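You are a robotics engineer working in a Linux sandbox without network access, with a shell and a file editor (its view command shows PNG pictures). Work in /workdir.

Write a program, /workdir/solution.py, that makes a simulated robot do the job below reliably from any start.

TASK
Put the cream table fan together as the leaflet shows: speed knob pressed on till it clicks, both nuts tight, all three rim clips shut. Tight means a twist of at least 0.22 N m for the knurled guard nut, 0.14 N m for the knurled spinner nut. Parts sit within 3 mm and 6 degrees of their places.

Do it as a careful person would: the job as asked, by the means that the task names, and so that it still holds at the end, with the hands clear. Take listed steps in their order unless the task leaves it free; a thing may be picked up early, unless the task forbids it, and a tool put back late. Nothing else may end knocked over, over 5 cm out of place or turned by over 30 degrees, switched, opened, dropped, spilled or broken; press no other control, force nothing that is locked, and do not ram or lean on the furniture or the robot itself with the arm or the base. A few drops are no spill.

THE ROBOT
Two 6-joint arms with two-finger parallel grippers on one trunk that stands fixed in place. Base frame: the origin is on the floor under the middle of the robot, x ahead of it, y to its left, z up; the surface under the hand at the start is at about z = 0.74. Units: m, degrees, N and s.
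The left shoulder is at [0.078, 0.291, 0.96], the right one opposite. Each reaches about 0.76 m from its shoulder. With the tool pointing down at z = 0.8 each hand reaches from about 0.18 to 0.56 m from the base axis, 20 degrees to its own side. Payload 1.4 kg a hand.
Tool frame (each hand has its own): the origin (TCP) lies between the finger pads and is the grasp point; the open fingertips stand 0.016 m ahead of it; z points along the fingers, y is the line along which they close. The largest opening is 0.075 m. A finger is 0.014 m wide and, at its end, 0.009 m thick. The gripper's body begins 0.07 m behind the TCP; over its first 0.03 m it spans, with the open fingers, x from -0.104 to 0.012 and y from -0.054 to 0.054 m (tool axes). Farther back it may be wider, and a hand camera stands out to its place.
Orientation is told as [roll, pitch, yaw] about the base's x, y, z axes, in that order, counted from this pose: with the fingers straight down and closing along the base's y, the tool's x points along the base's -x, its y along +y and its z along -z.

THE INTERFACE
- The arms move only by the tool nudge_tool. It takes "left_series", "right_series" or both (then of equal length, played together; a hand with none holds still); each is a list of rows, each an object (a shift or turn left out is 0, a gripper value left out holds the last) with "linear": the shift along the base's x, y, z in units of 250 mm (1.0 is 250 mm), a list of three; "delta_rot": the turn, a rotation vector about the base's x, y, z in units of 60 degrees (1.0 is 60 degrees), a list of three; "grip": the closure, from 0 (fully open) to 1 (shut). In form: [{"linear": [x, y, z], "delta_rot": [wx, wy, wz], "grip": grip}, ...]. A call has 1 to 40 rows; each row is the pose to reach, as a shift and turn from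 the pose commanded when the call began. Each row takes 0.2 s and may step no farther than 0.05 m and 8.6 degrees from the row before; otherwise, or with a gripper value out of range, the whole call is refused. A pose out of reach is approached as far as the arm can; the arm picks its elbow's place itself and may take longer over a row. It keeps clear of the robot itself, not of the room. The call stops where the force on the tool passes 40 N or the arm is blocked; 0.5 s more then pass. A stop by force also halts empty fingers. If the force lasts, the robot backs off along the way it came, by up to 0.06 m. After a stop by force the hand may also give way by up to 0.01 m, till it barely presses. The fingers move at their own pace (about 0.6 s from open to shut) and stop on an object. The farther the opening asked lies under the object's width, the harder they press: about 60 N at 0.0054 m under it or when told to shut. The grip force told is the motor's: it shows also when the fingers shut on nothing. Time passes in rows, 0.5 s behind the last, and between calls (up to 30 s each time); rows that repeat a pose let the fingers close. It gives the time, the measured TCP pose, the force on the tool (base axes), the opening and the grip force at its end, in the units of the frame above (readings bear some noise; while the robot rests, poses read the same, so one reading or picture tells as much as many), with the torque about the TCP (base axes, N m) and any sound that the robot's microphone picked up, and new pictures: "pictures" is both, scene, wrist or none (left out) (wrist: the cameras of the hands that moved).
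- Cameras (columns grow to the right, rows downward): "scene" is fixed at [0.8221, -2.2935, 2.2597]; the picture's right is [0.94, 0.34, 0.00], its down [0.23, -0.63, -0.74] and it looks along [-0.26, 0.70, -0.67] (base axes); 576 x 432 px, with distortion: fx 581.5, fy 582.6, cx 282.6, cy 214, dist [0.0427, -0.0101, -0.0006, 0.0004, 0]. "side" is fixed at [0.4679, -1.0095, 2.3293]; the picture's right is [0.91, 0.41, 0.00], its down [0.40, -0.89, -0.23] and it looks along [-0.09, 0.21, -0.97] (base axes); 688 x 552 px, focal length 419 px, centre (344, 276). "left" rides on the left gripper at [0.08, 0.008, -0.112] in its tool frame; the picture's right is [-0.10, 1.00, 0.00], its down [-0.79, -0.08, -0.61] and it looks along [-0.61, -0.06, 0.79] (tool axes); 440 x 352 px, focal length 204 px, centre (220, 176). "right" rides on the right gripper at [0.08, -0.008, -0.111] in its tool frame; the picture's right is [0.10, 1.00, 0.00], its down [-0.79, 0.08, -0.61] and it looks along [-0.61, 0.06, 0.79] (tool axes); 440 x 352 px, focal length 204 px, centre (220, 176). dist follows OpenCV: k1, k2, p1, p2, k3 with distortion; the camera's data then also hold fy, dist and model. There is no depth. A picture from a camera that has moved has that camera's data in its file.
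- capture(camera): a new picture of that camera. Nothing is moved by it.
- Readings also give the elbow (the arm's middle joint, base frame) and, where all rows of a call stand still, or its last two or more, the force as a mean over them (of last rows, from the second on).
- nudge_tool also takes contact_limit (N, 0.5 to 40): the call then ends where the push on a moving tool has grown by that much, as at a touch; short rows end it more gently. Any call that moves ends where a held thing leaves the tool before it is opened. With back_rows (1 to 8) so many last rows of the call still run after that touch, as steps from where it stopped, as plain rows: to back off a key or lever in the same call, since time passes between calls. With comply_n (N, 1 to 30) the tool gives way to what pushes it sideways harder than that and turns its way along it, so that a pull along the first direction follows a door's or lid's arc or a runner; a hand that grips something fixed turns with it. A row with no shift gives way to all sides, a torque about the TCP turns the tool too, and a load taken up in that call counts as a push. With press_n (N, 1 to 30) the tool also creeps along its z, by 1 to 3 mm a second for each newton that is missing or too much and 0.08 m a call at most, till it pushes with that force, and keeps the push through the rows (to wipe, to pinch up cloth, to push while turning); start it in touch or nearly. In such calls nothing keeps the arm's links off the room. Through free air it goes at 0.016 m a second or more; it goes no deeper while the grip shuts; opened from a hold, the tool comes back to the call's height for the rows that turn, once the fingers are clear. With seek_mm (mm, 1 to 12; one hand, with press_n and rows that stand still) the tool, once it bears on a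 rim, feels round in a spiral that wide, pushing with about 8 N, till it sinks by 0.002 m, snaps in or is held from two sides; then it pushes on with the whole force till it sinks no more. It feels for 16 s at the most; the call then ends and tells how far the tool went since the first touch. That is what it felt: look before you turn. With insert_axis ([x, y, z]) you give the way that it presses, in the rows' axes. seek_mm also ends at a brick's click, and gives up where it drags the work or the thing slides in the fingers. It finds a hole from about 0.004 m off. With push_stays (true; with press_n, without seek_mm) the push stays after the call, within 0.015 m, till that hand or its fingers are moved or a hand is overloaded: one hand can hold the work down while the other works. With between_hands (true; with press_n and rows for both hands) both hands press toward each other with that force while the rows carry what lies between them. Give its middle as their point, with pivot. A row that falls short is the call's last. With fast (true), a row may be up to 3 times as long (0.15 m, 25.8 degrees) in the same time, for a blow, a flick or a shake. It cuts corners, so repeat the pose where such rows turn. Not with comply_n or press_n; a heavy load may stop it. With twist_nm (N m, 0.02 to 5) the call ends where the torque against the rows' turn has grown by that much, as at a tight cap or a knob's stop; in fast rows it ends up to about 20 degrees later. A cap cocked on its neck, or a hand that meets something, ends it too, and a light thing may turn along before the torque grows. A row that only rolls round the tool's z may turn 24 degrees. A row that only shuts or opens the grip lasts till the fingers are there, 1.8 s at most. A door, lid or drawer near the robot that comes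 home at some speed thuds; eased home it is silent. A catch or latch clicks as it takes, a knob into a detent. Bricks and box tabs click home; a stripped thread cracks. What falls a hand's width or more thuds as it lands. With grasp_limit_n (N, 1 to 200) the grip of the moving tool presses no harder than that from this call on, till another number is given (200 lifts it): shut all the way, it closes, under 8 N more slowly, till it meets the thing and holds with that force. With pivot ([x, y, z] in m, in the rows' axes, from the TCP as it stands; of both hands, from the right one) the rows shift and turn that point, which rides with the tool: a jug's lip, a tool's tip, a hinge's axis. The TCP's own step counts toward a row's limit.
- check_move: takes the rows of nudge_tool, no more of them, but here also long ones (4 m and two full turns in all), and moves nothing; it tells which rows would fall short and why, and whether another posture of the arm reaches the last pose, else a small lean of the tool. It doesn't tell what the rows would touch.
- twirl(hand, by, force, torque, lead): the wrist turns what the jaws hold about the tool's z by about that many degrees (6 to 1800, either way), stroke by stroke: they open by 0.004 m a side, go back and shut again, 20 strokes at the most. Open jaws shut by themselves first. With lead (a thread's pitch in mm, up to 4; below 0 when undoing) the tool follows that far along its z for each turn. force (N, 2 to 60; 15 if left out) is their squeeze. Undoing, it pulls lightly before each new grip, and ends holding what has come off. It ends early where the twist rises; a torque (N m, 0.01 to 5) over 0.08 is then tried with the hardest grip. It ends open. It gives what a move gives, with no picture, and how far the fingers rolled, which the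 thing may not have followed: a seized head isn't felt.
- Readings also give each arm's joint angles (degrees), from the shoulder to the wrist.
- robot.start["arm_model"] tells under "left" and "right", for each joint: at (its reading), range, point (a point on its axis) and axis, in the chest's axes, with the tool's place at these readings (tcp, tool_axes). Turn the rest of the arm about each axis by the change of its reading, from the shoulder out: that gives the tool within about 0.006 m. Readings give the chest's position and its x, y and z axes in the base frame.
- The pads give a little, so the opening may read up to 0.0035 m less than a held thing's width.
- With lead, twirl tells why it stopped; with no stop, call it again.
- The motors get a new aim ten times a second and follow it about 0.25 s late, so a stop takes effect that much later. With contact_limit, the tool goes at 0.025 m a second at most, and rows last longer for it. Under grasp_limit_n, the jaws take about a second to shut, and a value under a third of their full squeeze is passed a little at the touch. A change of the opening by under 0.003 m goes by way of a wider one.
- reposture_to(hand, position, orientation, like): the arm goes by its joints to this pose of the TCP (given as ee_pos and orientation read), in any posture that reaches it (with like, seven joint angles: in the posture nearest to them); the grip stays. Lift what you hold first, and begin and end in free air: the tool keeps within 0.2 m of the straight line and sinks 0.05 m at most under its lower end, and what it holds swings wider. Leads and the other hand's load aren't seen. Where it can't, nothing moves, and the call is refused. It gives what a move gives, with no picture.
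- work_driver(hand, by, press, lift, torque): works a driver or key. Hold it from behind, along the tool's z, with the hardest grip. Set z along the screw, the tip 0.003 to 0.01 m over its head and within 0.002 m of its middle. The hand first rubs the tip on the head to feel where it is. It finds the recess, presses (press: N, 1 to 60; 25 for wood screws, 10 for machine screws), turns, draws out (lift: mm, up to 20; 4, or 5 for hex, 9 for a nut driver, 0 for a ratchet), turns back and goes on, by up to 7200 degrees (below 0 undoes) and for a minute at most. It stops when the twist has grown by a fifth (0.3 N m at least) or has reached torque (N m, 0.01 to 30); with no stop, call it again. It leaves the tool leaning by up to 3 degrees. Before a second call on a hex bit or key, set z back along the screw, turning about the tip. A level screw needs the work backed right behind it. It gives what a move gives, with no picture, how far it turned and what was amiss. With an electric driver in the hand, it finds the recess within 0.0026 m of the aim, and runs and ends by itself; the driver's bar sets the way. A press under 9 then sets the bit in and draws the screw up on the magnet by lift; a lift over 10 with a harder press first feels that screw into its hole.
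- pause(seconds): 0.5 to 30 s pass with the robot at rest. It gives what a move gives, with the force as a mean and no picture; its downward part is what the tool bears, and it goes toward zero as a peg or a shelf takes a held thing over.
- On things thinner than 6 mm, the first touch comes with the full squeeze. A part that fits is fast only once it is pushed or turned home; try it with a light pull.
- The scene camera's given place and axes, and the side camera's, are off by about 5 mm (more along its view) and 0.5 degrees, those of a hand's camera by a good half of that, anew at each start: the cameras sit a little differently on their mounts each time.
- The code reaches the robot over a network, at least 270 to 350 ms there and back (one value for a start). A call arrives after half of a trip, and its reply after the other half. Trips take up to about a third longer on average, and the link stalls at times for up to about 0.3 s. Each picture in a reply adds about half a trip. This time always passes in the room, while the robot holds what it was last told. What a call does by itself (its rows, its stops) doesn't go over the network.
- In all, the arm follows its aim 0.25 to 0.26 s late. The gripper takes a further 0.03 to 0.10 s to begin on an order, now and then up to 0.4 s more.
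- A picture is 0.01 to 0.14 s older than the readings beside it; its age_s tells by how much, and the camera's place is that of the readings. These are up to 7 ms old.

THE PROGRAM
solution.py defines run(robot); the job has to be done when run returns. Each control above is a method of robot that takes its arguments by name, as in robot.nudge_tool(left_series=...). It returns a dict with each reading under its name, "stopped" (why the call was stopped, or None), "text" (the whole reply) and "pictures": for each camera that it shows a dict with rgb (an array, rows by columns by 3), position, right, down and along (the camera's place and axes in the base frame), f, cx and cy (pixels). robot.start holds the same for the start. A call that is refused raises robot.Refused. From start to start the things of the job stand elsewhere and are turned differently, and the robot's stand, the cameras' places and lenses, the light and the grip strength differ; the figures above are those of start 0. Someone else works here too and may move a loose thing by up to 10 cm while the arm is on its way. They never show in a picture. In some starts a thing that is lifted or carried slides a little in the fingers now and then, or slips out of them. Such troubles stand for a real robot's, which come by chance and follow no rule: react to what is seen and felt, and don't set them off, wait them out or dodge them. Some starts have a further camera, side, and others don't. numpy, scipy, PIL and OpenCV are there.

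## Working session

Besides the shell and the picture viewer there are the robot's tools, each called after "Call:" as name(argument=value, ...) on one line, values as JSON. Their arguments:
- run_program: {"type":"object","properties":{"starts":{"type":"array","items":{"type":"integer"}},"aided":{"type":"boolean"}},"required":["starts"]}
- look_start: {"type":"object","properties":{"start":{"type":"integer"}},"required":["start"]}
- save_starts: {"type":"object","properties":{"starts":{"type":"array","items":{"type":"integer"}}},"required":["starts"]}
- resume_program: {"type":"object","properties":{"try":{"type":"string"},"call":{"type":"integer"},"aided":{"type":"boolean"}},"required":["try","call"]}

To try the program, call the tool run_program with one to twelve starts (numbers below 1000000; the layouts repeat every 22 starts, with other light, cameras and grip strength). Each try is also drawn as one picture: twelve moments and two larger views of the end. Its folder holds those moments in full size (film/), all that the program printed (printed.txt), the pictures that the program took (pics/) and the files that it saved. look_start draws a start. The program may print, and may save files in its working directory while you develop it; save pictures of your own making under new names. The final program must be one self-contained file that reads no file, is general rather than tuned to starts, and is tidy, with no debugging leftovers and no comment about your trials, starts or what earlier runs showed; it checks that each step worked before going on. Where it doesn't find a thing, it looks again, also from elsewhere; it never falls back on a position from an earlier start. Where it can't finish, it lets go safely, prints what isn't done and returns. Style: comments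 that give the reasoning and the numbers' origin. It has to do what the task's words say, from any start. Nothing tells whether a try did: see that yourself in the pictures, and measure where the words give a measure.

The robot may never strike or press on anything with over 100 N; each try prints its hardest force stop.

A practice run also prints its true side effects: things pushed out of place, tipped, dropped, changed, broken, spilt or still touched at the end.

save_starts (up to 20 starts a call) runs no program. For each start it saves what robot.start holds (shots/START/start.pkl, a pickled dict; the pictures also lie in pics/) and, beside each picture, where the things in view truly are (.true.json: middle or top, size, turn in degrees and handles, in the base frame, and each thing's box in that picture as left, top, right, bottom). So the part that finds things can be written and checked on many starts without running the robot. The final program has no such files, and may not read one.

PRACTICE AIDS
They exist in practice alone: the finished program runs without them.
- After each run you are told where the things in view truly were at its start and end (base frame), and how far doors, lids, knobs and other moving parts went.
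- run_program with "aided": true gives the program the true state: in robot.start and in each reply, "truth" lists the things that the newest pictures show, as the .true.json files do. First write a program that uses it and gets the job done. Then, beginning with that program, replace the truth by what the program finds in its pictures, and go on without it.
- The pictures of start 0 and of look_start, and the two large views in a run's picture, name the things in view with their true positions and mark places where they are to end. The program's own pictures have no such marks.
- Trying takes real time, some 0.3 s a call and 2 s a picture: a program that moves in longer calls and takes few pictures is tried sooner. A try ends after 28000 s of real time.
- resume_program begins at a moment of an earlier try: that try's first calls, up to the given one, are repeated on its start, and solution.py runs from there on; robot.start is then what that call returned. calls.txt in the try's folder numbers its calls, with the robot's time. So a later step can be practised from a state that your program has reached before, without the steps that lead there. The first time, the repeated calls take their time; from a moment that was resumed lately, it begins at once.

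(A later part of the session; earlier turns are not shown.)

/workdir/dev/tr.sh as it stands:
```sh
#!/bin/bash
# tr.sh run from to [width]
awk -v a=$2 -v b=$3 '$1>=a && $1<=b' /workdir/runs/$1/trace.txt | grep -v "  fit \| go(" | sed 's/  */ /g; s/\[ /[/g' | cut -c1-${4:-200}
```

Call:
run_program(starts=[128,131,158,164,165,167,168,169,170,171,173,174], aided=true)

```text
start 128: the program ran to its end; ended at 1748 s after 687 calls; force stops 0; side effects: none; picture: runs/038_start128/film.png
truly, at the start (base frame, m): cream table fan middle [0.514, -0.169, 0.841], turned -41.0 degrees; rear guard middle [0.653, -0.283, 0.757], turned -45.0 degrees; blue propeller middle [0.762, -0.122, 0.753], turned 5.0 degrees; front guard middle [0.379, -0.024, 0.768], turned -39.0 degrees; speed knob middle [0.612, 0.017, 0.749], turned 176.0 degrees; knurled guard nut middle [0.534, 0.145, 0.747], turned 175.0 degrees; knurled spinner nut middle [0.532, 0.036, 0.749], turned 40.0 degrees; red plug middle [0.217, 0.356, 0.746], turned -45.0 degrees; black plug middle [0.189, 0.384, 0.746], turned -45.0 degrees; red plug middle [0.246, 0.328, 0.746], turned -45.0 degrees; yellow plug middle [0.274, 0.299, 0.746], turned -45.0 degrees; yellow plug middle [0.302, 0.271, 0.746], turned -45.0 degrees; red plug middle [0.104, 0.469, 0.746], turned -45.0 degrees; red plug middle [0.331, 0.243, 0.746], turned -45.0 degrees; yellow plug middle [0.076, 0.497, 0.746], turned -45.0 degrees; red plug middle [0.359, 0.214, 0.746], turned -45.0 degrees
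truly, at the end (base frame, m): cream table fan middle [0.514, -0.168, 0.841], turned -41.0 degrees; rear guard middle [0.534, -0.145, 0.907], turned -40.0 degrees; blue propeller middle [0.535, -0.15, 0.922], turned -38.0 degrees; front guard middle [0.533, -0.145, 0.949], turned -41.0 degrees; speed knob middle [0.469, -0.219, 0.773], turned 165.0 degrees; knurled guard nut middle [0.534, -0.145, 0.899], turned -84.0 degrees; knurled spinner nut middle [0.534, -0.145, 0.945], turned 169.0 degrees; red plug middle [0.331, 0.243, 0.746], turned -45.0 degrees; left rim clip middle [0.441, -0.126, 0.919], turned to 0.1 degrees (shut 0.0, open 110.0); red plug middle [0.359, 0.214, 0.746], turned -45.0 degrees; right rim clip middle [0.563, -0.234, 0.919], turned to 0.0 degrees (shut 0.0, open 110.0); red test lead middle [0.139, 0.249, 0.742]; red plug middle [0.104, 0.469, 0.746], turned -45.0 degrees; yellow test lead middle [0.195, 0.193, 0.742]; yellow plug middle [0.076, 0.497, 0.746], turned -45.0 degrees; red test lead middle [0.252, 0.136, 0.742]
truly, parts that move: left rim clip turns from 0 (shut) to 110 (open) degrees: 110 at the start, 0.1 to 110 on the way, 0.1 at the end; back rim clip turns from 0 (shut) to 110 (open) degrees: 110 at the start, -0 to 110 on the way, -0 at the end; right rim clip turns from 0 (shut) to 110 (open) degrees: 110 at the start, -0 to 110 on the way, 0 at the end
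The fan is put together.
calls 687 clock 1747.9 real 2037 cpu 85

start 131: the program ran to its end; ended at 2295 s after 889 calls; force stops 1, the hardest at 40 N; side effects: none; picture: runs/038_start131/film.png
truly, at the start (base frame, m): cream table fan middle [0.506, -0.032, 0.841], turned 138.0 degrees; rear guard middle [0.583, -0.212, 0.757], turned -45.0 degrees; blue propeller middle [0.731, -0.108, 0.753], turned 43.0 degrees; front guard middle [0.304, 0.08, 0.768], turned -36.0 degrees; speed knob middle [0.423, 0.303, 0.749], turned 68.0 degrees; knurled guard nut middle [0.508, 0.162, 0.747], turned -115.0 degrees; knurled spinner nut middle [0.43, 0.214, 0.749], turned 138.0 degrees; back rim clip middle [0.365, 0.163, 0.748], turned to 110.0 degrees (shut 0.0, open 110.0); red plug middle [0.288, 0.285, 0.746], turned -45.0 degrees; red test lead middle [0.181, 0.207, 0.742]; left rim clip middle [0.201, 0.09, 0.748], turned to 110.0 degrees (shut 0.0, open 110.0); red plug middle [0.26, 0.314, 0.746], turned -45.0 degrees; yellow plug middle [0.232, 0.342, 0.746], turned -45.0 degrees; yellow test lead middle [0.124, 0.263, 0.742]; right rim clip middle [0.346, -0.015, 0.748], turned to 110.0 degrees (shut 0.0, open 110.0); yellow plug middle [0.203, 0.37, 0.746], turned -45.0 degrees
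truly, at the end (base frame, m): cream table fan middle [0.505, -0.032, 0.841], turned 137.0 degrees; rear guard middle [0.485, -0.054, 0.907], turned -42.0 degrees; blue propeller middle [0.486, -0.049, 0.922], turned 123.0 degrees; front guard middle [0.484, -0.054, 0.949], turned -101.0 degrees; speed knob middle [0.552, 0.017, 0.773], turned -109.0 degrees; knurled guard nut middle [0.485, -0.054, 0.899], turned -111.0 degrees; knurled spinner nut middle [0.485, -0.054, 0.945], turned -178.0 degrees; right rim clip middle [0.421, -0.125, 0.919], turned to 0.0 degrees (shut 0.0, open 110.0); yellow plug middle [0.232, 0.342, 0.746], turned -45.0 degrees; red plug middle [0.26, 0.314, 0.746], turned -45.0 degrees; yellow plug middle [0.203, 0.37, 0.746], turned -45.0 degrees; red plug middle [0.288, 0.285, 0.746], turned -45.0 degrees; yellow test lead middle [0.124, 0.263, 0.742]; red test lead middle [0.181, 0.207, 0.742]; back rim clip middle [0.576, -0.073, 0.919], turned to 0.4 degrees (shut 0.0, open 110.0); red test lead middle [-0.045, 0.433, 0.742]
truly, parts that move: back rim clip turns from 0 (shut) to 110 (open) degrees: 110 at the start, 0.4 to 110 on the way, 0.4 at the end; left rim clip turns from 0 (shut) to 110 (open) degrees: 110 at the start, 0.1 to 110 on the way, 0.1 at the end; right rim clip turns from 0 (shut) to 110 (open) degrees: 110 at the start, -0 to 110 on the way, 0 at the end
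fit_guard_nut: the guard nut is not where it was
fit_propeller: the right hand was stopped in row 4 (right hand): the force on the tool passed its limit at 40 N (the readings are from after the stop); the commanded pose is now the measured one
fit_propeller: the propeller is not where it was
The fan is put together.
calls 889 clock 2294.9 real 2724 cpu 110

start 158: the program ran to its end; ended at 1857 s after 711 calls; force stops 0; side effects: none; picture: runs/038_start158/film.png
truly, at the start (base frame, m): cream table fan middle [0.444, -0.09, 0.841], turned -54.0 degrees; rear guard middle [0.583, -0.212, 0.757], turned -45.0 degrees; blue propeller middle [0.685, -0.045, 0.753], turned 7.0 degrees; front guard middle [0.267, 0.091, 0.768], turned -52.0 degrees; speed knob middle [0.373, 0.001, 0.749], turned -25.0 degrees; knurled guard nut middle [0.573, 0.13, 0.747], turned 111.0 degrees; knurled spinner nut middle [0.343, 0.239, 0.749], turned -63.0 degrees; back rim clip middle [0.349, 0.154, 0.748], turned to 110.0 degrees (shut 0.0, open 110.0); red plug middle [0.288, 0.285, 0.746], turned -45.0 degrees; red test lead middle [0.181, 0.207, 0.742]; right rim clip middle [0.281, -0.011, 0.748], turned to 110.0 degrees (shut 0.0, open 110.0); red plug middle [0.26, 0.314, 0.746], turned -45.0 degrees; yellow plug middle [0.232, 0.342, 0.746], turned -45.0 degrees
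truly, at the end (base frame, m): cream table fan middle [0.444, -0.09, 0.841], turned -54.0 degrees; rear guard middle [0.468, -0.072, 0.907], turned -53.0 degrees; blue propeller middle [0.466, -0.077, 0.922], turned -69.0 degrees; front guard middle [0.467, -0.072, 0.949], turned -175.0 degrees; speed knob middle [0.389, -0.13, 0.773], turned 11.0 degrees; knurled guard nut middle [0.468, -0.072, 0.899], turned 77.0 degrees; knurled spinner nut middle [0.468, -0.072, 0.945], turned -50.0 degrees; back rim clip middle [0.476, -0.166, 0.919], turned to 0.0 degrees (shut 0.0, open 110.0); red test lead middle [0.181, 0.207, 0.742]; left rim clip middle [0.544, -0.018, 0.919], turned to 0.0 degrees (shut 0.0, open 110.0)
truly, parts that move: back rim clip turns from 0 (shut) to 110 (open) degrees: 110 at the start, -0 to 110 on the way, 0 at the end; right rim clip turns from 0 (shut) to 110 (open) degrees: 110 at the start, -0 to 110 on the way, 0 at the end; left rim clip turns from 0 (shut) to 110 (open) degrees: 110 at the start, -0 to 110 on the way, 0 at the end
The fan is put together.
calls 711 clock 1856.5 real 2225 cpu 89

start 164: the program ran to its end; ended at 1830 s after 714 calls; force stops 0; side effects: none; picture: runs/038_start164/film.png
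truly, at the start (base frame, m): cream table fan middle [0.504, -0.042, 0.841], turned 140.0 degrees; rear guard middle [0.64, -0.206, 0.757], turned 116.0 degrees; blue propeller middle [0.726, 0.003, 0.753], turned -46.0 degrees; front guard middle [0.317, 0.11, 0.768], turned -40.0 degrees; speed knob middle [0.399, 0.264, 0.749], turned 145.0 degrees; knurled guard nut middle [0.592, 0.076, 0.747], turned -34.0 degrees; knurled spinner nut middle [0.482, 0.169, 0.749], turned 146.0 degrees; left rim clip middle [0.215, 0.128, 0.748], turned to 110.0 degrees (shut 0.0, open 110.0); back rim clip middle [0.383, 0.188, 0.748], turned to 110.0 degrees (shut 0.0, open 110.0); red test lead middle [0.217, 0.242, 0.742]; right rim clip middle [0.352, 0.012, 0.748], turned to 110.0 degrees (shut 0.0, open 110.0); red plug middle [0.323, 0.321, 0.746], turned -45.0 degrees; red plug middle [0.295, 0.349, 0.746], turned -45.0 degrees; yellow test lead middle [0.16, 0.299, 0.742]; yellow plug middle [0.267, 0.377, 0.746], turned -45.0 degrees; yellow plug middle [0.239, 0.406, 0.746], turned -45.0 degrees
truly, at the end (base frame, m): cream table fan middle [0.504, -0.042, 0.841], turned 140.0 degrees; rear guard middle [0.485, -0.065, 0.907], turned 141.0 degrees; blue propeller middle [0.487, -0.07, 0.922], turned -29.0 degrees; front guard middle [0.484, -0.065, 0.949], turned -101.0 degrees; speed knob middle [0.548, 0.01, 0.773], turned -41.0 degrees; knurled guard nut middle [0.485, -0.065, 0.899], turned 36.0 degrees; knurled spinner nut middle [0.485, -0.065, 0.945], turned -153.0 degrees; right rim clip middle [0.422, -0.136, 0.919], turned to 0.0 degrees (shut 0.0, open 110.0); yellow test lead middle [0.16, 0.299, 0.742]; red test lead middle [0.217, 0.242,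 0.742]; red test lead middle [0.104, 0.355, 0.742]; red plug middle [0.097, 0.547, 0.746], turned -45.0 degrees; left rim clip middle [0.453, 0.024, 0.919], turned to 0.1 degrees (shut 0.0, open 110.0); red plug middle [0.069, 0.575, 0.746], turned -45.0 degrees; yellow plug middle [0.041, 0.603, 0.746], turned -45.0 degrees
truly, parts that move: left rim clip turns from 0 (shut) to 110 (open) degrees: 110 at the start, 0.1 to 110 on the way, 0.1 at the end; back rim clip turns from 0 (shut) to 110 (open) degrees: 110 at the start, -0 to 110 on the way, -0 at the end; right rim clip turns from 0 (shut) to 110 (open) degrees: 110 at the start, -0 to 110 on the way, 0 at the end
fit_knob: the speed knob is not where it was
The fan is put together.
calls 714 clock 1829.6 real 2190 cpu 93

start 165: the program ran to its end; ended at 1666 s after 649 calls; force stops 0; side effects: none; picture: runs/038_start165/film.png
truly, at the start (base frame, m): cream table fan middle [0.444, -0.081, 0.841], turned -41.0 degrees; rear guard middle [0.566, -0.218, 0.757], turned -51.0 degrees; blue propeller middle [0.691, -0.051, 0.753], turned 5.0 degrees; front guard middle [0.296, 0.089, 0.768], turned -33.0 degrees; speed knob middle [0.354, 0.268, 0.749], turned -145.0 degrees; knurled guard nut middle [0.547, 0.166, 0.747], turned 8.0 degrees; knurled spinner nut middle [0.508, 0.114, 0.749], turned -47.0 degrees; back rim clip middle [0.352, 0.176, 0.748], turned to 110.0 degrees (shut 0.0, open 110.0); left rim clip middle [0.193, 0.095, 0.748], turned to 110.0 degrees (shut 0.0, open 110.0); red test lead middle [0.181, 0.207, 0.742]; red plug middle [0.288, 0.285, 0.746], turned -45.0 degrees; red plug middle [0.26, 0.314, 0.746], turned -45.0 degrees; right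 rim clip middle [0.343, -0.003, 0.748], turned to 110.0 degrees (shut 0.0, open 110.0); yellow plug middle [0.232, 0.342, 0.746], turned -45.0 degrees; yellow plug middle [0.203, 0.37, 0.746], turned -45.0 degrees
truly, at the end (base frame, m): cream table fan middle [0.444, -0.081, 0.841], turned -41.0 degrees; rear guard middle [0.463, -0.058, 0.907], turned -40.0 degrees; blue propeller middle [0.466, -0.062, 0.922], turned -22.0 degrees; front guard middle [0.463, -0.058, 0.949], turned -43.0 degrees; speed knob middle [0.4, -0.132, 0.773], turned -158.0 degrees; knurled guard nut middle [0.464, -0.058, 0.899], turned 2.0 degrees; knurled spinner nut middle [0.464, -0.058, 0.945], turned 49.0 degrees; yellow plug middle [0.232, 0.342, 0.746], turned -45.0 degrees; yellow plug middle [0.203, 0.37, 0.746], turned -45.0 degrees; red plug middle [0.26, 0.314, 0.746], turned -45.0 degrees; red plug middle [0.288, 0.285, 0.746], turned -45.0 degrees; right rim clip middle [0.491, -0.148, 0.919], turned to 0.1 degrees (shut 0.0, open 110.0); yellow test lead middle [0.124, 0.263, 0.742]; red test lead middle [0.181, 0.207, 0.742]; red test lead middle [-0.045, 0.433, 0.742]
truly, parts that move: back rim clip turns from 0 (shut) to 110 (open) degrees: 110 at the start, -0 to 110 on the way, -0 at the end; left rim clip turns from 0 (shut) to 110 (open) degrees: 110 at the start, -0 to 110 on the way, 0 at the end; right rim clip turns from 0 (shut) to 110 (open) degrees: 110 at the start, 0.1 to 110 on the way, 0.1 at the end
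The fan is put together.
calls 649 clock 1665.6 real 1974 cpu 88

start 167: the program ran to its end; ended at 2195 s after 865 calls; force stops 0; side effects: none; picture: runs/038_start167/film.png
truly, at the start (base frame, m): cream table fan middle [0.513, -0.152, 0.841], turned -34.0 degrees; rear guard middle [0.648, -0.304, 0.757], turned -47.0 degrees; blue propeller middle [0.698, -0.062, 0.753], turned 138.0 degrees; front guard middle [0.41, 0.076, 0.768], turned -44.0 degrees; speed knob middle [0.496, 0.239, 0.749], turned -139.0 degrees; knurled guard nut middle [0.607, 0.013, 0.747], turned -55.0 degrees; knurled spinner nut middle [0.579, 0.125, 0.749], turned -149.0 degrees; black plug middle [0.189, 0.384, 0.746], turned -45.0 degrees; red plug middle [0.217, 0.356, 0.746], turned -45.0 degrees; red plug middle [0.246, 0.328, 0.746], turned -45.0 degrees; yellow plug middle [0.274, 0.299, 0.746], turned -45.0 degrees; red plug middle [0.104, 0.469, 0.746], turned -45.0 degrees; right rim clip middle [0.438, -0.024, 0.748], turned to 110.0 degrees (shut 0.0, open 110.0); yellow plug middle [0.302, 0.271, 0.746], turned -45.0 degrees; yellow plug middle [0.076, 0.497, 0.746], turned -45.0 degrees; red plug middle [0.331, 0.243, 0.746], turned -45.0 degrees
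truly, at the end (base frame, m): cream table fan middle [0.514, -0.151, 0.841], turned -35.0 degrees; rear guard middle [0.531, -0.126, 0.907], turned -34.0 degrees; blue propeller middle [0.532, -0.121, 0.922], turned 118.0 degrees; front guard middle [0.531, -0.126, 0.949], turned -33.0 degrees; speed knob middle [0.475, -0.207, 0.773], turned 154.0 degrees; knurled guard nut middle [0.531, -0.126, 0.899], turned -11.0 degrees; knurled spinner nut middle [0.531, -0.126, 0.945], turned 138.0 degrees; left rim clip middle [0.437, -0.121, 0.919], turned to 0.0 degrees (shut 0.0, open 110.0); red plug middle [0.331, 0.243, 0.746], turned -45.0 degrees; red plug middle [0.359, 0.214, 0.746], turned -45.0 degrees; red plug middle [0.104, 0.469, 0.746], turned -45.0 degrees; yellow test lead middle [0.195, 0.193, 0.742]; yellow plug middle [0.076, 0.497, 0.746], turned -45.0 degrees; red test lead middle [0.252, 0.136, 0.742]; yellow plug middle [0.048, 0.526, 0.746], turned -45.0 degrees; red plug middle [0.02, 0.554, 0.746], turned -45.0 degrees
truly, parts that move: right rim clip turns from 0 (shut) to 110 (open) degrees: 110 at the start, 0.1 to 110 on the way, 0.1 at the end; left rim clip turns from 0 (shut) to 110 (open) degrees: 110 at the start, -0 to 110 on the way, 0 at the end; back rim clip turns from 0 (shut) to 110 (open) degrees: 110 at the start, -0 to 110 on the way, -0 at the end
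fit_knob: the speed knob is not where it was
fit_spinner: the thread does not take the spinner nut
fit_spinner: the fingers do not get round the spinner nut
The fan is put together.
calls 865 clock 2194.7 real 2587 cpu 130

start 168: the program ran to its end; ended at 1698 s after 662 calls; force stops 0; side effects: none; picture: runs/038_start168/film.png
truly, at the start (base frame, m): cream table fan middle [0.421, -0.08, 0.841], turned -47.0 degrees; rear guard middle [0.554, -0.196, 0.757], turned -47.0 degrees; blue propeller middle [0.691, -0.051, 0.753], turned 5.0 degrees; front guard middle [0.294, 0.073, 0.768], turned -48.0 degrees; speed knob middle [0.533, 0.03, 0.749], turned 38.0 degrees; knurled guard nut middle [0.538, 0.122, 0.747], turned -60.0 degrees; knurled spinner nut middle [0.454, 0.156, 0.749], turned -84.0 degrees; red plug middle [0.175, 0.398, 0.746], turned -45.0 degrees; yellow plug middle [0.203, 0.37, 0.746], turned -45.0 degrees; red plug middle [0.147, 0.427, 0.746], turned -45.0 degrees; right rim clip middle [0.316, -0.028, 0.748], turned to 110.0 degrees (shut 0.0, open 110.0); yellow plug middle [0.232, 0.342, 0.746], turned -45.0 degrees; black plug middle [0.119, 0.455, 0.746], turned -45.0 degrees; red plug middle [0.26, 0.314, 0.746], turned -45.0 degrees; black plug middle [0.09, 0.483, 0.746], turned -45.0 degrees; red plug middle [0.288, 0.285, 0.746], turned -45.0 degrees
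truly, at the end (base frame, m): cream table fan middle [0.421, -0.08, 0.841], turned -48.0 degrees; rear guard middle [0.443, -0.06, 0.907], turned -46.0 degrees; blue propeller middle [0.443, -0.064, 0.922], turned -43.0 degrees; front guard middle [0.443, -0.059, 0.949], turned -48.0 degrees; speed knob middle [0.37, -0.125, 0.773], turned 154.0 degrees; knurled guard nut middle [0.443, -0.059, 0.899], turned -8.0 degrees; knurled spinner nut middle [0.443, -0.059, 0.945], turned -25.0 degrees; right rim clip middle [0.463, -0.151, 0.919], turned to 0.0 degrees (shut 0.0, open 110.0); black plug middle [0.119, 0.455, 0.746], turned -45.0 degrees; red test lead middle [0.181, 0.207, 0.742]; black plug middle [0.09, 0.483, 0.746], turned -45.0 degrees; left rim clip middle [0.353, -0.03, 0.919], turned to 0.0 degrees (shut 0.0, open 110.0); red test lead middle [-0.045, 0.433, 0.742]
truly, parts that move: right rim clip turns from 0 (shut) to 110 (open) degrees: 110 at the start, -0 to 110 on the way, 0 at the end; back rim clip turns from 0 (shut) to 110 (open) degrees: 110 at the start, 0.2 to 110 on the way, 0.2 at the end; left rim clip turns from 0 (shut) to 110 (open) degrees: 110 at the start, -0 to 110 on the way, 0 at the end
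The fan is put together.
calls 662 clock 1698.2 real 2031 cpu 93

start 169: the program ran to its end; ended at 1959 s after 754 calls; force stops 0; side effects: none; picture: runs/038_start169/film.png
truly, at the start (base frame, m): cream table fan middle [0.453, -0.055, 0.841], turned -40.0 degrees; rear guard middle [0.553, -0.207, 0.757], turned -44.0 degrees; blue propeller middle [0.691, -0.051, 0.753], turned 5.0 degrees; front guard middle [0.287, 0.096, 0.768], turned -57.0 degrees; speed knob middle [0.516, 0.126, 0.749], turned 110.0 degrees; knurled guard nut middle [0.485, 0.306, 0.747], turned -97.0 degrees; knurled spinner nut middle [0.475, 0.206, 0.749], turned 122.0 degrees; red plug middle [0.175, 0.398, 0.746], turned -45.0 degrees; yellow plug middle [0.203, 0.37, 0.746], turned -45.0 degrees; red plug middle [0.147, 0.427, 0.746], turned -45.0 degrees; yellow plug middle [0.232, 0.342, 0.746], turned -45.0 degrees; red plug middle [0.26, 0.314, 0.746], turned -45.0 degrees; red plug middle [0.288, 0.285, 0.746], turned -45.0 degrees; yellow test lead middle [0.124, 0.263, 0.742]; red test lead middle [0.181, 0.207, 0.742]; left rim clip middle [0.195, 0.144, 0.748], turned to 110.0 degrees (shut 0.0, open 110.0)
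truly, at the end (base frame, m): cream table fan middle [0.453, -0.054, 0.841], turned -41.0 degrees; rear guard middle [0.473, -0.031, 0.907], turned -39.0 degrees; blue propeller middle [0.47, -0.035, 0.922], turned -93.0 degrees; front guard middle [0.472, -0.03, 0.949], turned -39.0 degrees; speed knob middle [0.409, -0.106, 0.773], turned 119.0 degrees; knurled guard nut middle [0.473, -0.031, 0.899], turned -178.0 degrees; knurled spinner nut middle [0.473, -0.031, 0.945], turned 109.0 degrees; red plug middle [0.26, 0.314, 0.746], turned -45.0 degrees; yellow plug middle [0.232, 0.342, 0.746], turned -45.0 degrees; red plug middle [0.288, 0.285, 0.746], turned -45.0 degrees; yellow plug middle [0.203, 0.37, 0.746], turned -45.0 degrees; red test lead middle [0.181, 0.207, 0.742]; yellow test lead middle [0.124, 0.263, 0.742]; right rim clip middle [0.506, -0.118, 0.919], turned to -0.0 degrees (shut 0.0, open 110.0); back rim clip middle [0.532, 0.043, 0.919], turned to 0.0 degrees (shut 0.0, open 110.0)
truly, parts that move: left rim clip turns from 0 (shut) to 110 (open) degrees: 110 at the start, -0 to 110 on the way, 0 at the end; back rim clip turns from 0 (shut) to 110 (open) degrees: 110 at the start, -0 to 110 on the way, 0 at the end; right rim clip turns from 0 (shut) to 110 (open) degrees: 110 at the start, -0 to 110 on the way, -0 at the end
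The fan is put together.
calls 754 clock 1958.4 real 2234 cpu 90

start 170: the program ran to its end; ended at 1733 s after 671 calls; force stops 0; side effects: none; picture: runs/038_start170/film.png
truly, at the start (base frame, m): cream table fan middle [0.441, -0.065, 0.841], turned -43.0 degrees; rear guard middle [0.583, -0.234, 0.757], turned -41.0 degrees; blue propeller middle [0.691, -0.051, 0.753], turned 5.0 degrees; front guard middle [0.327, 0.102, 0.768], turned -45.0 degrees; speed knob middle [0.501, 0.115, 0.749], turned -78.0 degrees; knurled guard nut middle [0.517, 0.192, 0.747], turned 154.0 degrees; knurled spinner nut middle [0.549, 0.044, 0.749], turned -79.0 degrees; left rim clip middle [0.227, 0.129, 0.748], turned to 110.0 degrees (shut 0.0, open 110.0); back rim clip middle [0.4, 0.175, 0.748], turned to 110.0 degrees (shut 0.0, open 110.0); red plug middle [0.288, 0.285, 0.746], turned -45.0 degrees; red test lead middle [0.181, 0.207, 0.742]; right rim clip middle [0.354, 0.002, 0.748], turned to 110.0 degrees (shut 0.0, open 110.0); red plug middle [0.26, 0.314, 0.746], turned -45.0 degrees; yellow plug middle [0.232, 0.342, 0.746], turned -45.0 degrees
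truly, at the end (base frame, m): cream table fan middle [0.441, -0.066, 0.841], turned -44.0 degrees; rear guard middle [0.461, -0.044, 0.907], turned -43.0 degrees; blue propeller middle [0.463, -0.049, 0.922], turned -32.0 degrees; front guard middle [0.461, -0.044, 0.949], turned -42.0 degrees; speed knob middle [0.394, -0.115, 0.773], turned -80.0 degrees; knurled guard nut middle [0.461, -0.044, 0.899], turned 82.0 degrees; knurled spinner nut middle [0.461, -0.044, 0.945], turned 75.0 degrees; red plug middle [0.26, 0.314, 0.746], turned -45.0 degrees; red plug middle [0.288, 0.285, 0.746], turned -45.0 degrees; right rim clip middle [0.489, -0.134, 0.919], turned to 0.0 degrees (shut 0.0, open 110.0); yellow test lead middle [0.124, 0.263, 0.742]; red test lead middle [0.181, 0.207, 0.742]; red plug middle [0.034, 0.54, 0.746], turned -45.0 degrees; back rim clip middle [0.524, 0.025, 0.919], turned to 0.2 degrees (shut 0.0, open 110.0)
truly, parts that move: left rim clip turns from 0 (shut) to 110 (open) degrees: 110 at the start, -0 to 110 on the way, 0 at the end; back rim clip turns from 0 (shut) to 110 (open) degrees: 110 at the start, 0.2 to 110 on the way, 0.2 at the end; right rim clip turns from 0 (shut) to 110 (open) degrees: 110 at the start, -0 to 110 on the way, 0 at the end
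The fan is put together.
calls 671 clock 1732.8 real 2083 cpu 99

start 171: the program ran to its end; ended at 1782 s after 707 calls; force stops 0; side effects: none; picture: runs/038_start171/film.png
truly, at the start (base frame, m): cream table fan middle [0.523, -0.164, 0.841], turned -47.0 degrees; rear guard middle [0.674, -0.29, 0.757], turned -44.0 degrees; blue propeller middle [0.673, -0.026, 0.753], turned -47.0 degrees; front guard middle [0.403, 0.017, 0.768], turned -36.0 degrees; speed knob middle [0.431, 0.192, 0.749], turned -147.0 degrees; knurled guard nut middle [0.51, 0.181, 0.747], turned 150.0 degrees; knurled spinner nut middle [0.593, 0.075, 0.749], turned 173.0 degrees; black plug middle [0.189, 0.384, 0.746], turned -45.0 degrees; red plug middle [0.217, 0.356, 0.746], turned -45.0 degrees; black plug middle [0.161, 0.413, 0.746], turned -45.0 degrees; red plug middle [0.246, 0.328, 0.746], turned -45.0 degrees; red plug middle [0.133, 0.441, 0.746], turned -45.0 degrees; yellow plug middle [0.274, 0.299, 0.746], turned -45.0 degrees; red plug middle [0.104, 0.469, 0.746], turned -45.0 degrees; right rim clip middle [0.445, -0.077, 0.748], turned to 110.0 degrees (shut 0.0, open 110.0); yellow plug middle [0.302, 0.271, 0.746], turned -45.0 degrees
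truly, at the end (base frame, m): cream table fan middle [0.523, -0.164, 0.841], turned -47.0 degrees; rear guard middle [0.545, -0.143, 0.907], turned -46.0 degrees; blue propeller middle [0.546, -0.148, 0.922], turned -50.0 degrees; front guard middle [0.545, -0.142, 0.949], turned -47.0 degrees; speed knob middle [0.474, -0.21, 0.773], turned -154.0 degrees; knurled guard nut middle [0.545, -0.143, 0.899], turned -96.0 degrees; knurled spinner nut middle [0.545, -0.143, 0.945], turned -137.0 degrees; red plug middle [0.331, 0.243, 0.746], turned -45.0 degrees; left rim clip middle [0.455, -0.114, 0.919], turned to 0.0 degrees (shut 0.0, open 110.0); red plug middle [0.133, 0.441, 0.746], turned -45.0 degrees; red plug middle [0.359, 0.214, 0.746], turned -45.0 degrees; red test lead middle [0.139, 0.249, 0.742]; red plug middle [0.104, 0.469, 0.746], turned -45.0 degrees; yellow test lead middle [0.195, 0.193, 0.742]; yellow plug middle [0.076, 0.497, 0.746], turned -45.0 degrees; red test lead middle [0.252, 0.136, 0.742]
truly, parts that move: right rim clip turns from 0 (shut) to 110 (open) degrees: 110 at the start, -0 to 110 on the way, 0 at the end; left rim clip turns from 0 (shut) to 110 (open) degrees: 110 at the start, -0 to 110 on the way, 0 at the end; back rim clip turns from 0 (shut) to 110 (open) degrees: 110 at the start, -0 to 110 on the way, -0 at the end
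fit_rear_guard: the rear guard is not where it was
The fan is put together.
calls 707 clock 1781.8 real 2122 cpu 96

start 173: the program ran to its end; ended at 1812 s after 702 calls; force stops 0; side effects: none; picture: runs/038_start173/film.png
truly, at the start (base frame, m): cream table fan middle [0.442, -0.075, 0.841], turned -53.0 degrees; rear guard middle [0.57, -0.223, 0.757], turned -45.0 degrees; blue propeller middle [0.641, 0.001, 0.753], turned 44.0 degrees; front guard middle [0.288, 0.078, 0.768], turned -49.0 degrees; speed knob middle [0.477, 0.201, 0.749], turned 117.0 degrees; knurled guard nut middle [0.515, 0.156, 0.747], turned 38.0 degrees; knurled spinner nut middle [0.414, 0.173, 0.749], turned -78.0 degrees; back rim clip middle [0.366, 0.146, 0.748], turned to 110.0 degrees (shut 0.0, open 110.0); right rim clip middle [0.308, -0.024, 0.748], turned to 110.0 degrees (shut 0.0, open 110.0); left rim clip middle [0.19, 0.112, 0.748], turned to 110.0 degrees (shut 0.0, open 110.0); red plug middle [0.288, 0.285, 0.746], turned -45.0 degrees; red test lead middle [0.181, 0.207, 0.742]; red plug middle [0.26, 0.314, 0.746], turned -45.0 degrees; yellow plug middle [0.232, 0.342, 0.746], turned -45.0 degrees; leaflet middle [0.707, 0.217, 0.872], turned -46.0 degrees
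truly, at the end (base frame, m): cream table fan middle [0.442, -0.075, 0.841], turned -53.0 degrees; rear guard middle [0.466, -0.057, 0.907], turned -52.0 degrees; blue propeller middle [0.471, -0.06, 0.922], turned 12.0 degrees; front guard middle [0.467, -0.058, 0.949], turned -53.0 degrees; speed knob middle [0.388, -0.116, 0.773], turned 166.0 degrees; knurled guard nut middle [0.466, -0.057, 0.899], turned 68.0 degrees; knurled spinner nut middle [0.466, -0.057, 0.945], turned -30.0 degrees; yellow plug middle [0.232, 0.342, 0.746], turned -45.0 degrees; red plug middle [0.26, 0.314, 0.746], turned -45.0 degrees; yellow plug middle [0.203, 0.37, 0.746], turned -45.0 degrees; red plug middle [0.288, 0.285, 0.746], turned -45.0 degrees; right rim clip middle [0.478, -0.151, 0.919], turned to 0.0 degrees (shut 0.0, open 110.0); red test lead middle [0.181, 0.207, 0.742]; yellow test lead middle [0.124, 0.263, 0.742]; left rim clip middle [0.38, -0.021, 0.919], turned to 0.0 degrees (shut 0.0, open 110.0)
truly, parts that move: back rim clip turns from 0 (shut) to 110 (open) degrees: 110 at the start, -0 to 110 on the way, -0 at the end; right rim clip turns from 0 (shut) to 110 (open) degrees: 110 at the start, -0 to 110 on the way, 0 at the end; left rim clip turns from 0 (shut) to 110 (open) degrees: 110 at the start, -0 to 110 on the way, 0 at the end
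The fan is put together.
calls 702 clock 1811.6 real 2114 cpu 89

start 174: the program ran to its end; ended at 1829 s after 734 calls; force stops 0; side effects: none; picture: runs/038_start174/film.png
truly, at the start (base frame, m): cream table fan middle [0.484, -0.139, 0.841], turned -39.0 degrees; rear guard middle [0.61, -0.28, 0.757], turned -139.0 degrees; blue propeller middle [0.727, -0.087, 0.753], turned 5.0 degrees; front guard middle [0.376, 0.093, 0.768], turned -45.0 degrees; speed knob middle [0.492, 0.198, 0.749], turned -55.0 degrees; knurled guard nut middle [0.64, 0.049, 0.747], turned -178.0 degrees; knurled spinner nut middle [0.532, 0.018, 0.749], turned -76.0 degrees; red plug middle [0.182, 0.391, 0.746], turned -45.0 degrees; red plug middle [0.21, 0.363, 0.746], turned -45.0 degrees; yellow plug middle [0.239, 0.335, 0.746], turned -45.0 degrees; black plug middle [0.126, 0.448, 0.746], turned -45.0 degrees; yellow plug middle [0.267, 0.306, 0.746], turned -45.0 degrees; red plug middle [0.097, 0.476, 0.746], turned -45.0 degrees; red plug middle [0.295, 0.278, 0.746], turned -45.0 degrees; right rim clip middle [0.403, -0.007, 0.748], turned to 110.0 degrees (shut 0.0, open 110.0); red plug middle [0.069, 0.504, 0.746], turned -45.0 degrees
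truly, at the end (base frame, m): cream table fan middle [0.484, -0.138, 0.841], turned -40.0 degrees; rear guard middle [0.503, -0.115, 0.907], turned -39.0 degrees; blue propeller middle [0.505, -0.12, 0.922], turned -28.0 degrees; front guard middle [0.503, -0.115, 0.949], turned -42.0 degrees; speed knob middle [0.441, -0.19, 0.773], turned -36.0 degrees; knurled guard nut middle [0.503, -0.115, 0.899], turned 154.0 degrees; knurled spinner nut middle [0.503, -0.115, 0.945], turned 39.0 degrees; yellow plug middle [0.239, 0.335, 0.746], turned -45.0 degrees; yellow plug middle [0.267, 0.306, 0.746], turned -45.0 degrees; red plug middle [0.295, 0.278, 0.746], turned -45.0 degrees; right rim clip middle [0.532, -0.205, 0.919], turned to 0.2 degrees (shut 0.0, open 110.0); left rim clip middle [0.41, -0.096, 0.919], turned to 0.2 degrees (shut 0.0, open 110.0); red plug middle [0.324, 0.25, 0.746], turned -45.0 degrees; black plug middle [0.126, 0.448, 0.746], turned -45.0 degrees; red plug middle [0.097, 0.476, 0.746], turned -45.0 degrees; red test lead middle [0.217, 0.171, 0.742]
truly, parts that move: right rim clip turns from 0 (shut) to 110 (open) degrees: 110 at the start, 0.2 to 110 on the way, 0.2 at the end; left rim clip turns from 0 (shut) to 110 (open) degrees: 110 at the start, 0.2 to 110 on the way, 0.2 at the end; back rim clip turns from 0 (shut) to 110 (open) degrees: 110 at the start, -0 to 110 on the way, -0 at the end
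The fan is put together.
calls 734 clock 1829.2 real 2135 cpu 97
```

```bash
cd /workdir; for s in 131 164 167 171; do echo "== $s"; grep "XX\|TRUTH\|passed its" runs/038_start$s/trace.txt | grep -v "XX \(fit_\|put_on\|fetch\)" | cut -c1-220; done
```

```text
== 131
 160   342       XX confirm the guard nut is not where it was
 160   342     XX pick the guard nut is not where it was
 161   342 TRUTH guard nut fresh [0.508, 0.162, 0.747] z [0.74, 0.755] yaw -115.0 tilt 0 from fan [ 128.3 -175.5    7. ]
 426  1040         !! right stopped in row 4 (right hand): the force on the tool passed its limit at 40 N (the readings are from after the stop); the commanded pose is now the measured one | stops so far: 1, the hardest 
 427  1045         XX settle the right hand was stopped in row 4 (right hand): the force on the tool passed its limit at 40 N (the readings are from after the stop); the commanded pose is now the measured one
 427  1045       XX pick the right hand was stopped in row 4 (right hand): the force on the tool passed its limit at 40 N (the readings are from after the stop); the commanded pose is now the measured one
 434  1069       XX confirm the propeller is not where it was
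 434  1069     XX touch the propeller is not where it was
 434  1069   XX drag the propeller is not where it was
 435  1069 TRUTH propeller fresh [0.728, -0.105, 0.753] z [0.74, 0.766] yaw 62.0 tilt 0 from fan [-212.1 -128.    13. ]
== 164
  75   164         XX confirm the speed knob is not where it was
  75   164       XX pick the speed knob is not where it was
  76   164 TRUTH speed knob fresh [0.469, 0.312, 0.749] z [0.74, 0.758] yaw 137.0 tilt 0 from fan [ 254.4 -278.7    9. ]
== 167
  75   166           XX confirm the speed knob is not where it was
  75   166         XX pick the speed knob is not where it was
  75   166       XX relay the speed knob is not where it was
  76   166 TRUTH speed knob fresh [0.496, 0.239, 0.749] z [0.74, 0.758] yaw -139.0 tilt 0 from fan [-232.7  284.6    9. ]
 499  1242   XX start_nut the thread does not take the spinner nut
 500  1242 TRUTH spinner nut fresh [0.53, -0.124, 0.974] z [0.962, 0.986] yaw 114.0 tilt 7 from fan [ -1.    1.9 234. ]
 523  1312       XX pick the fingers do not get round the spinner nut
 523  1312     XX relay the fingers do not get round the spinner nut
 524  1312 TRUTH spinner nut fresh [0.586, 0.133, 0.749] z [0.74, 0.759] yaw -153.0 tilt 0 from fan [-98.3 246.3   9. ]
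== 171
 122   269         XX confirm the rear guard is not where it was
 122   269       XX pick the rear guard is not where it was
 123   269 TRUTH rear guard fresh [0.735, -0.26, 0.757] z [0.74, 0.774] yaw -46.0 tilt 0 from fan [214.8  59.6  17. ]
```

```bash
cd /workdir; dev/tr.sh 038_start167 66 80 190 | tail -12; echo; dev/tr.sh 038_start167 440 530 190 | grep -v "settle\|refit\|confirm(" | head -90
```

```text
 72 160 grip(left,0.0506,30) -> {} w50.8 F0.1 
 75 166 refit(speed knob,(v),(0.004,0.004,0.001,0,0,3),(8,6,4,3,2,1.5)) -> False [489. 236.6 740. ] y-0.0 t0.0 err[-0.2 0.3 0. ] tt0 
 75 166 XX confirm the speed knob is not where it was
 75 166 XX pick the speed knob is not where it was
 75 166 XX relay the speed knob is not where it was
 75 166 XX fetch the speed knob is not where it was
 75 166 XX put_on the speed knob is not where it was
 75 166 XX fit_knob the speed knob is not where it was
 76 166 TRUTH speed knob fresh [0.496, 0.239, 0.749] z [0.74, 0.758] yaw -139.0 tilt 0 from fan [-232.7 284.6 9. ]
 76 166 clear_hands()
 78 173 find_again(speed knob)
 79 176 watch(left,[0.489 0.237 0.74 ],f,(0.25,0.31),(speed knob)) -> True 

 441 1096 align(right,([0. 0. 0.195],.),0.012,True)
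 443 1096 track_fan((v,v)) -> None [521.8 -128.2 740.2] y-34.0 t0.0 err[-0.6 0.7 0.2] y0.1 tt0 
 443 1096 track_load(right,(v,v)) -> None [521.9 -128. 947. ] y6.2 t0.2 err[0.3 1.7 -1. ] tt11 | on fan [-0. 0.2 206.7] true [-0.2 -1.2 208. ] y-111 
 443 1096 = -> True 
 446 1113 swing(right,100) -> {} T[-0.01, -0.01, 0.0] az-34 
 446 1113 lift_off(right,[0. 0. 0.195],0.02)
 448 1118 = -> True 
 448 1118 bring(right,([0. 0. 0.195],.),0.02,0.012)
 452 1130 watch(left,[0.522 -0.128 0.947],f) -> True 
 454 1130 track_fan((v,v)) -> None [521.9 -128.1 740.5] y-34.0 t0.0 err[-0.4 0.8 0.5] y0.1 tt0 
 454 1130 track_load(right,(v,v)) -> None [520.6 -128.1 956. ] y5.8 t0.2 err[0.1 1.7 -1. ] tt10 | on fan [-1.1 -0.6 215.5] true [-1. -1.7 217. ] y-112 
 456 1136 align(right,([0. 0. 0.195],.),0.012,True)
 458 1136 track_fan((v,v)) -> None [521.9 -128.6 740.7] y-33.9 t0.0 err[-0.4 0.3 0.7] y0.2 tt0 
 458 1136 track_load(right,(v,v)) -> None [522.4 -128.9 944.6] y5.9 t0.1 err[-0.1 0.9 -0.4] tt11 | on fan [0.5 0. 203.9] true [0.7 -0.6 205. ] y-111 
 458 1136 = -> True 
 461 1153 swing(right,100) -> {} T[-0.01, -0.02, -0.01] az-34 
 461 1153 lift_off(right,[0. 0. 0.195],0.02)
 463 1157 = -> True 
 463 1157 bring(right,([0. 0. 0.195],.),0.02,0.012)
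 467 1169 watch(left,[0.522 -0.129 0.947],f) -> True 
 469 1169 track_fan((v,v)) -> None [522.1 -128.4 740.3] y-33.9 t0.0 err[-0.2 0.5 0.3] y0.2 tt0 
 469 1169 track_load(right,(v,v)) -> None [521.2 -129.2 955.9] y5.7 t0.8 err[-0.4 0.6 -1.1] tt10 | on fan [-0.3 -1.2 215.7] true [-0.2 -1.2 217. ] y-112 
 471 1175 align(right,([0. 0. 0.195],.),0.012,True)
 473 1175 track_fan((v,v)) -> None [521.9 -128.5 740.6] y-33.9 t0.0 err[-0.4 0.4 0.6] y0.2 tt0 
 473 1175 track_load(right,(v,v)) -> None [522.2 -128.1 945.5] y6.2 t0.2 err[-0.3 1.6 -0.5] tt11 | on fan [0.1 0.5 204.9] true [0.7 -0.6 206. ] y-111 
 473 1175 = -> True 
 476 1190 swing(right,100) -> {} T[-0.01, -0.01, 0.0] az-33 
 476 1190 lift_off(right,[0. 0. 0.195],0.02)
 477 1192 = -> True 
 477 1192 bring(right,([0. 0. 0.195],.),0.02,0.012)
 481 1204 watch(left,[0.522 -0.129 0.947],f) -> True 
 485 1206 track_fan((v,v)) -> None [522.1 -128.3 740.5] y-33.9 t0.0 err[-0.2 0.6 0.5] y0.2 tt0 
 485 1206 track_load(right,(v,v)) -> None [521.3 -127.8 955.5] y5.9 t0.2 err[0.8 2. -1.5] tt9 | on fan [-1. -0. 215.] true [-1. -1.7 217. ] y-112 
 487 1212 align(right,([0. 0. 0.195],.),0.012,True)
 489 1212 track_fan((v,v)) -> None [521.9 -128.4 740.5] y-33.9 t0.0 err[-0.4 0.5 0.5] y0.2 tt0 
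 489 1212 track_load(right,(v,v)) -> None [520.4 -130.1 944.1] y6.0 t0.5 err[-0.1 0.7 -0.9] tt9 | on fan [-0.3 -2.2 203.6] true [-0.4 -2.5 205. ] y-112 
 494 1223 track_fan((v,v)) -> None [521.7 -128.1 740.7] y-33.9 t0.0 err[-0.6 0.8 0.7] y0.2 tt0 
 494 1223 track_load(right,(v,v)) -> None [521.4 -127.8 944.4] y6.3 t0.3 err[-0.1 2. -0.6] tt10 | on fan [-0.4 0.1 203.7] true [-0.2 -1.2 205. ] y-112 
 494 1223 = -> True 
 497 1238 swing(right,100) -> {} T[0.08, 0.09, 0.02] az-33 
 497 1238 lift_off(right,[0. 0. 0.195],0.02)
 499 1242 = -> True 
 499 1242 XX start_nut the thread does not take the spinner nut
 499 1242 XX fit_spinner the thread does not take the spinner nut
 500 1242 TRUTH spinner nut fresh [0.53, -0.124, 0.974] z [0.962, 0.986] yaw 114.0 tilt 7 from fan [-1. 1.9 234. ]
 500 1242 clear_hands()
 500 1242 lift_off(right,[0. 0.001 0.22 ],0.005073)
 501 1244 = -> True 
 501 1244 set_down(right,([0.573 0.123 0.739],.))
 505 1254 !! right None | the right forearm leant on something, up to 7 N F [-2.7, -1.3, 2.5] T [-0.02, 0.01, 0.03]
 506 1259 !! right None | the right forearm leant on something, up to 9 N F [-1.2, -0.2, 2.0] T [0.0, 0.02, -0.05]
 507 1262 !! right None | the right forearm leant on something, up to 9 N F [-0.5, 0.0, 1.0] T [0.02, 0.01, 0.01]
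 507 1262 lean_on(right) -> {} p[574.5 121.3 791.7] F[-0.5, 0.0, 1.0] 
 508 1263 grip(right,0.0542) -> {} w54.3 F0.0 
 511 1274 fit_spinner()
 511 1274 stroke_ease(spinner nut,[0. 0. 0.195]) -> (100,{}) 
 511 1274 fetch(spinner nut,{},None)
 511 1274 relay(spinner nut,f,right)
 511 1274 pick(spinner nut,Plan(1.32 right row10 way6 turn270))
 520 1303 !! right None | the right forearm leant on something, up to 5 N F [-1.7, -1.8, 1.5] T [-0.02, 0.01, -0.05]
 523 1312 XX pick the fingers do not get round the spinner nut
 523 1312 XX relay the fingers do not get round the spinner nut
 523 1312 XX fetch the fingers do not get round the spinner nut
 523 1312 XX fit_spinner the fingers do not get round the spinner nut
 524 1312 TRUTH spinner nut fresh [0.586, 0.133, 0.749] z [0.74, 0.759] yaw -153.0 tilt 0 from fan [-98.3 246.3 9. ]
 524 1312 clear_hands()
 526 1323 find_again(spinner nut)
 527 1327 watch(left,[0.581 0.13 0.739],f,(0.25,0.31),(spinner nut)) -> True 
 530 1334 watch(left,[0.581 0.13 0.739],f,(0.25,0.31),(spinner nut)) -> True 
```

```bash
cd /workdir; dev/tr.sh 038_start131 150 162 190 | grep -v '!!'; echo; dev/tr.sh 038_start131 412 480 190 | grep -v "stops so far.*F \[" | head -60
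```

```text
 150 324 grip(right,0.03) -> {} w29.8 F0.1 
 154 327 track_fan((v,v)) -> None [456.9 -72.6 742. ] y133.2 t0.0 err[-1.5 -0.8 2. ] y-1.5 tt0 
 154 327 refit(rear guard,(v,v),(0.001,0.001,0.002,2,2,3),(6,4,3,2,1.5)) -> True [456.9 -72.6 891.6] y132.2 t0.1 err[-0.6 -0.2 1.6] y-1.6 tt0 | on fan [0. -0. 149.6] true [0.2 1.1 150. ] y-1
 154 327 seated(rear guard,[0. 0. 0.149],(v,v),0) -> True 
 154 327 fit_guard_nut()
 154 327 stroke_ease(guard nut,[0. 0. 0.151]) -> (100,{}) 
 154 327 fetch(guard nut,{},None)
 154 327 pick(guard nut,Plan(1.53 right row7 way3 turn250))
 156 334 grip(right,0.0682,30) -> {} w68.6 F0.1 
 160 342 refit(guard nut,(v),(0.004,0.004,0.001,0,0,3),(8,6,4,3,2,1.5)) -> False [494.1 143.3 740. ] y0.0 t0.0 err[1.3 0.4 0. ] tt0 
 160 342 XX confirm the guard nut is not where it was
 160 342 XX pick the guard nut is not where it was
 160 342 XX fetch the guard nut is not where it was
 160 342 XX fit_guard_nut the guard nut is not where it was
 161 342 TRUTH guard nut fresh [0.508, 0.162, 0.747] z [0.74, 0.755] yaw -115.0 tilt 0 from fan [128.3 -175.5 7. ]
 161 342 clear_hands()

 412 1016 grip(left,0.0562) -> {} w56.5 F0.0 
 414 1017 track_fan((v)) -> None [458.8 -72.1 742.7] y134.0 t0.0 err[0.8 -0.7 2.7] y0.3 tt0 
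 414 1017 refit(guard nut,(v),(0.0005,0.0005,0.002,1,1,0)) -> True [458.8 -72. 893.4] y-0.0 t0.5 err[1.4 0.4 1.4] tt0 | on fan [-0. -0. 150.7] true [-0.3 1.1 152. ] y-248 
 414 1017 measure_nut(left,guard nut,[0. 0. 0.151]) -> -2.111e-06 
 414 1017 fit_propeller()
 414 1017 put_on(propeller,[0. 0. 0.169],None,0.0495,0.0335)
 414 1017 fetch(propeller,{},None)
 414 1017 pick(propeller,Plan(1.65 right row9 way32 turn0))
 417 1026 grip(right,0.0636,30) -> {} w63.8 F0.1 
 421 1033 refit(propeller,(v),(0.004,0.004,0.001,0,0,3),(8,6,4,3,2,1.5)) -> True [709. -133. 738.] y45.9 t0.0 err[9. 6.4 -2. ] y0.1 tt0 
 421 1033 confirm(propeller,(v)) -> None [709. -133. 738.] y45.9 t0.0 err[9. 6.4 -2. ] y0.1 tt0 
 425 1038 refit(propeller,(v),(0.002,0.002,0.001,0,0,3),(8,6,4,3,2,1.5)) -> True [715.8 -129.9 738.8] y56.8 t0.0 err[17.7 6.4 -1.2] y0.1 tt0 
 425 1038 confirm(propeller,(v),0.002) -> None [715.8 -129.9 738.8] y56.8 t0.0 err[17.7 6.4 -1.2] y0.1 tt0 
 426 1040 !! right stopped in row 4 (right hand): the force on the tool passed its limit at 40 N (the readings are from after the stop); the commanded pose is now the measured one | stops so
 427 1045 XX settle the right hand was stopped in row 4 (right hand): the force on the tool passed its limit at 40 N (the readings are from after the stop); the commanded pose is now the mea
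 427 1045 XX pick the right hand was stopped in row 4 (right hand): the force on the tool passed its limit at 40 N (the readings are from after the stop); the commanded pose is now the measu
 427 1045 XX fetch the right hand was stopped in row 4 (right hand): the force on the tool passed its limit at 40 N (the readings are from after the stop); the commanded pose is now the meas
 427 1045 XX put_on the right hand was stopped in row 4 (right hand): the force on the tool passed its limit at 40 N (the readings are from after the stop); the commanded pose is now the mea
 427 1045 XX fit_propeller the right hand was stopped in row 4 (right hand): the force on the tool passed its limit at 40 N (the readings are from after the stop); the commanded pose is now 
 428 1045 clear_hands()
 430 1055 fit_propeller()
 430 1055 plan_drag(f) -> Drag(2.03 right [-28. 48.5] [-112.6 -65. 0. ]) 
 430 1055 drag(Drag(2.03 right [-28. 48.5] [-112.6 -65. 0. ]))
 430 1055 touch(right,.,propeller,[-0.028 0.048 0.011],0.007,f)
 431 1060 grip(right,0,30) -> {} w0.2 F36.1 
 434 1069 refit(propeller,(v),(0.004,0.004,0.001,0,0,3),(8,6,4,3,2,1.5)) -> False [715.8 -129.9 738.8] y56.8 t0.0 err[18.7 6.3 -1.2] y-7.9 tt0 
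 434 1069 XX confirm the propeller is not where it was
 434 1069 XX touch the propeller is not where it was
 434 1069 XX drag the propeller is not where it was
 434 1069 XX fit_propeller the propeller is not where it was
 435 1069 TRUTH propeller fresh [0.728, -0.105, 0.753] z [0.74, 0.766] yaw 62.0 tilt 0 from fan [-212.1 -128. 13. ]
 435 1069 clear_hands()
 437 1078 find_again(propeller)
 437 1078 watch(left,[0.716 -0.13 0.739],f,(0.25,0.31),(propeller)) -> False 
 437 1078 watch(left,[0.716 -0.13 0.739],f,(0.25,0.31),(propeller)) -> False 
 438 1085 watch(right,[0.716 -0.13 0.739],f,(0.25,0.31),(propeller)) -> True 
 441 1090 watch(right,[0.716 -0.13 0.739],f,(0.25,0.31),(propeller)) -> True 
 444 1097 locate(propeller,(v,v)) -> True [695.6 -135.5 738.2] y65.6 t0.0 
 444 1097 fit_propeller()
 444 1097 plan_drag(f) -> Drag(2.09 right [-28. 48.5] [-148.5 -148.5 0. ]) 
 444 1097 drag(Drag(2.09 right [-28. 48.5] [-148.5 -148.5 0. ]))
 444 1097 touch(right,.,propeller,[-0.028 0.048 0.011],0.007,f)
 447 1109 refit(propeller,(v),(0.004,0.004,0.001,0,0,3),(8,6,4,3,2,1.5)) -> True [695.4 -134.1 736.9] y65.5 t0.0 err[-1.8 2.1 -3.1] y0.8 tt0 
 447 1109 confirm(propeller,(v)) -> None [695.4 -134.1 736.9] y65.5 t0.0 err[-1.8 2.1 -3.1] y0.8 tt0 
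 449 1116 settle(right,[0.635 -0.141 0.77 ],.) -> 0.001673 
 451 1121 lean_on(right,4) -> {} p[636.6 -138.8 760.1] F[1.1, -0.1, 3.7] 
 453 1130 lean_on(right) -> {} p[481.2 -291.3 764.2] F[0.1, 0.3, 1.2] 
 455 1133 refit(propeller,(v),(0.006,0.006,0.001,0,0,4),(10,8,6,4,3,2,1.5)) -> True [545. -284.8 739.2] y66.2 t0.0 err[-4.5 -1.7 -0.8] y0.5 tt0 
 455 1133 put_on(propeller,[0. 0. 0.169],None,0.0495,0.0335)
 455 1133 fetch(propeller,{},None)
 455 1133 pick(propeller,Plan(2.10 right row6 way25 turn0))
 456 1135 grip(right,0.0636,30) -> {} w63.3 F0.0 
 460 1142 refit(propeller,(v),(0.004,0.004,0.001,0,0,3),(8,6,4,3,2,1.5)) -> True [546.1 -283.2 737.1] y65.9 t0.0 err[-3.5 -0.1 -2.9] y0.1 tt0 
 460 1142 confirm(propeller,(v)) -> None [546.1 -283.2 737.1] y65.9 t0.0 err[-3.5 -0.1 -2.9] y0.1 tt0 
 462 1144 refit(propeller,(v),(0.002,0.002,0.001,0,0,3),(8,6,4,3,2,1.5)) -> True [546. -283.5 736.7] y65.8 t0.0 err[-3.6 -0.4 -3.3] y0.1 tt0 
 462 1144 confirm(propeller,(v),0.002) -> None [546. -283.5 736.7] y65.8 t0.0 err[-3.6 -0.4 -3.3] y0.1 tt0 
 463 1148 settle(right,[0.543 -0.28 0.768],.) -> 0.002279 
 464 1150 grip(right,0) -> {} w38.0 F50.6 
 466 1152 track_load(right,(v)) -> None [537.5 -285.1 766.4] y63.1 t0.2 err[-3. -0.6 0.4] y1.4 tt1 
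 466 1152 = -> Plan(2.10 right row6 way25 turn0) 
```

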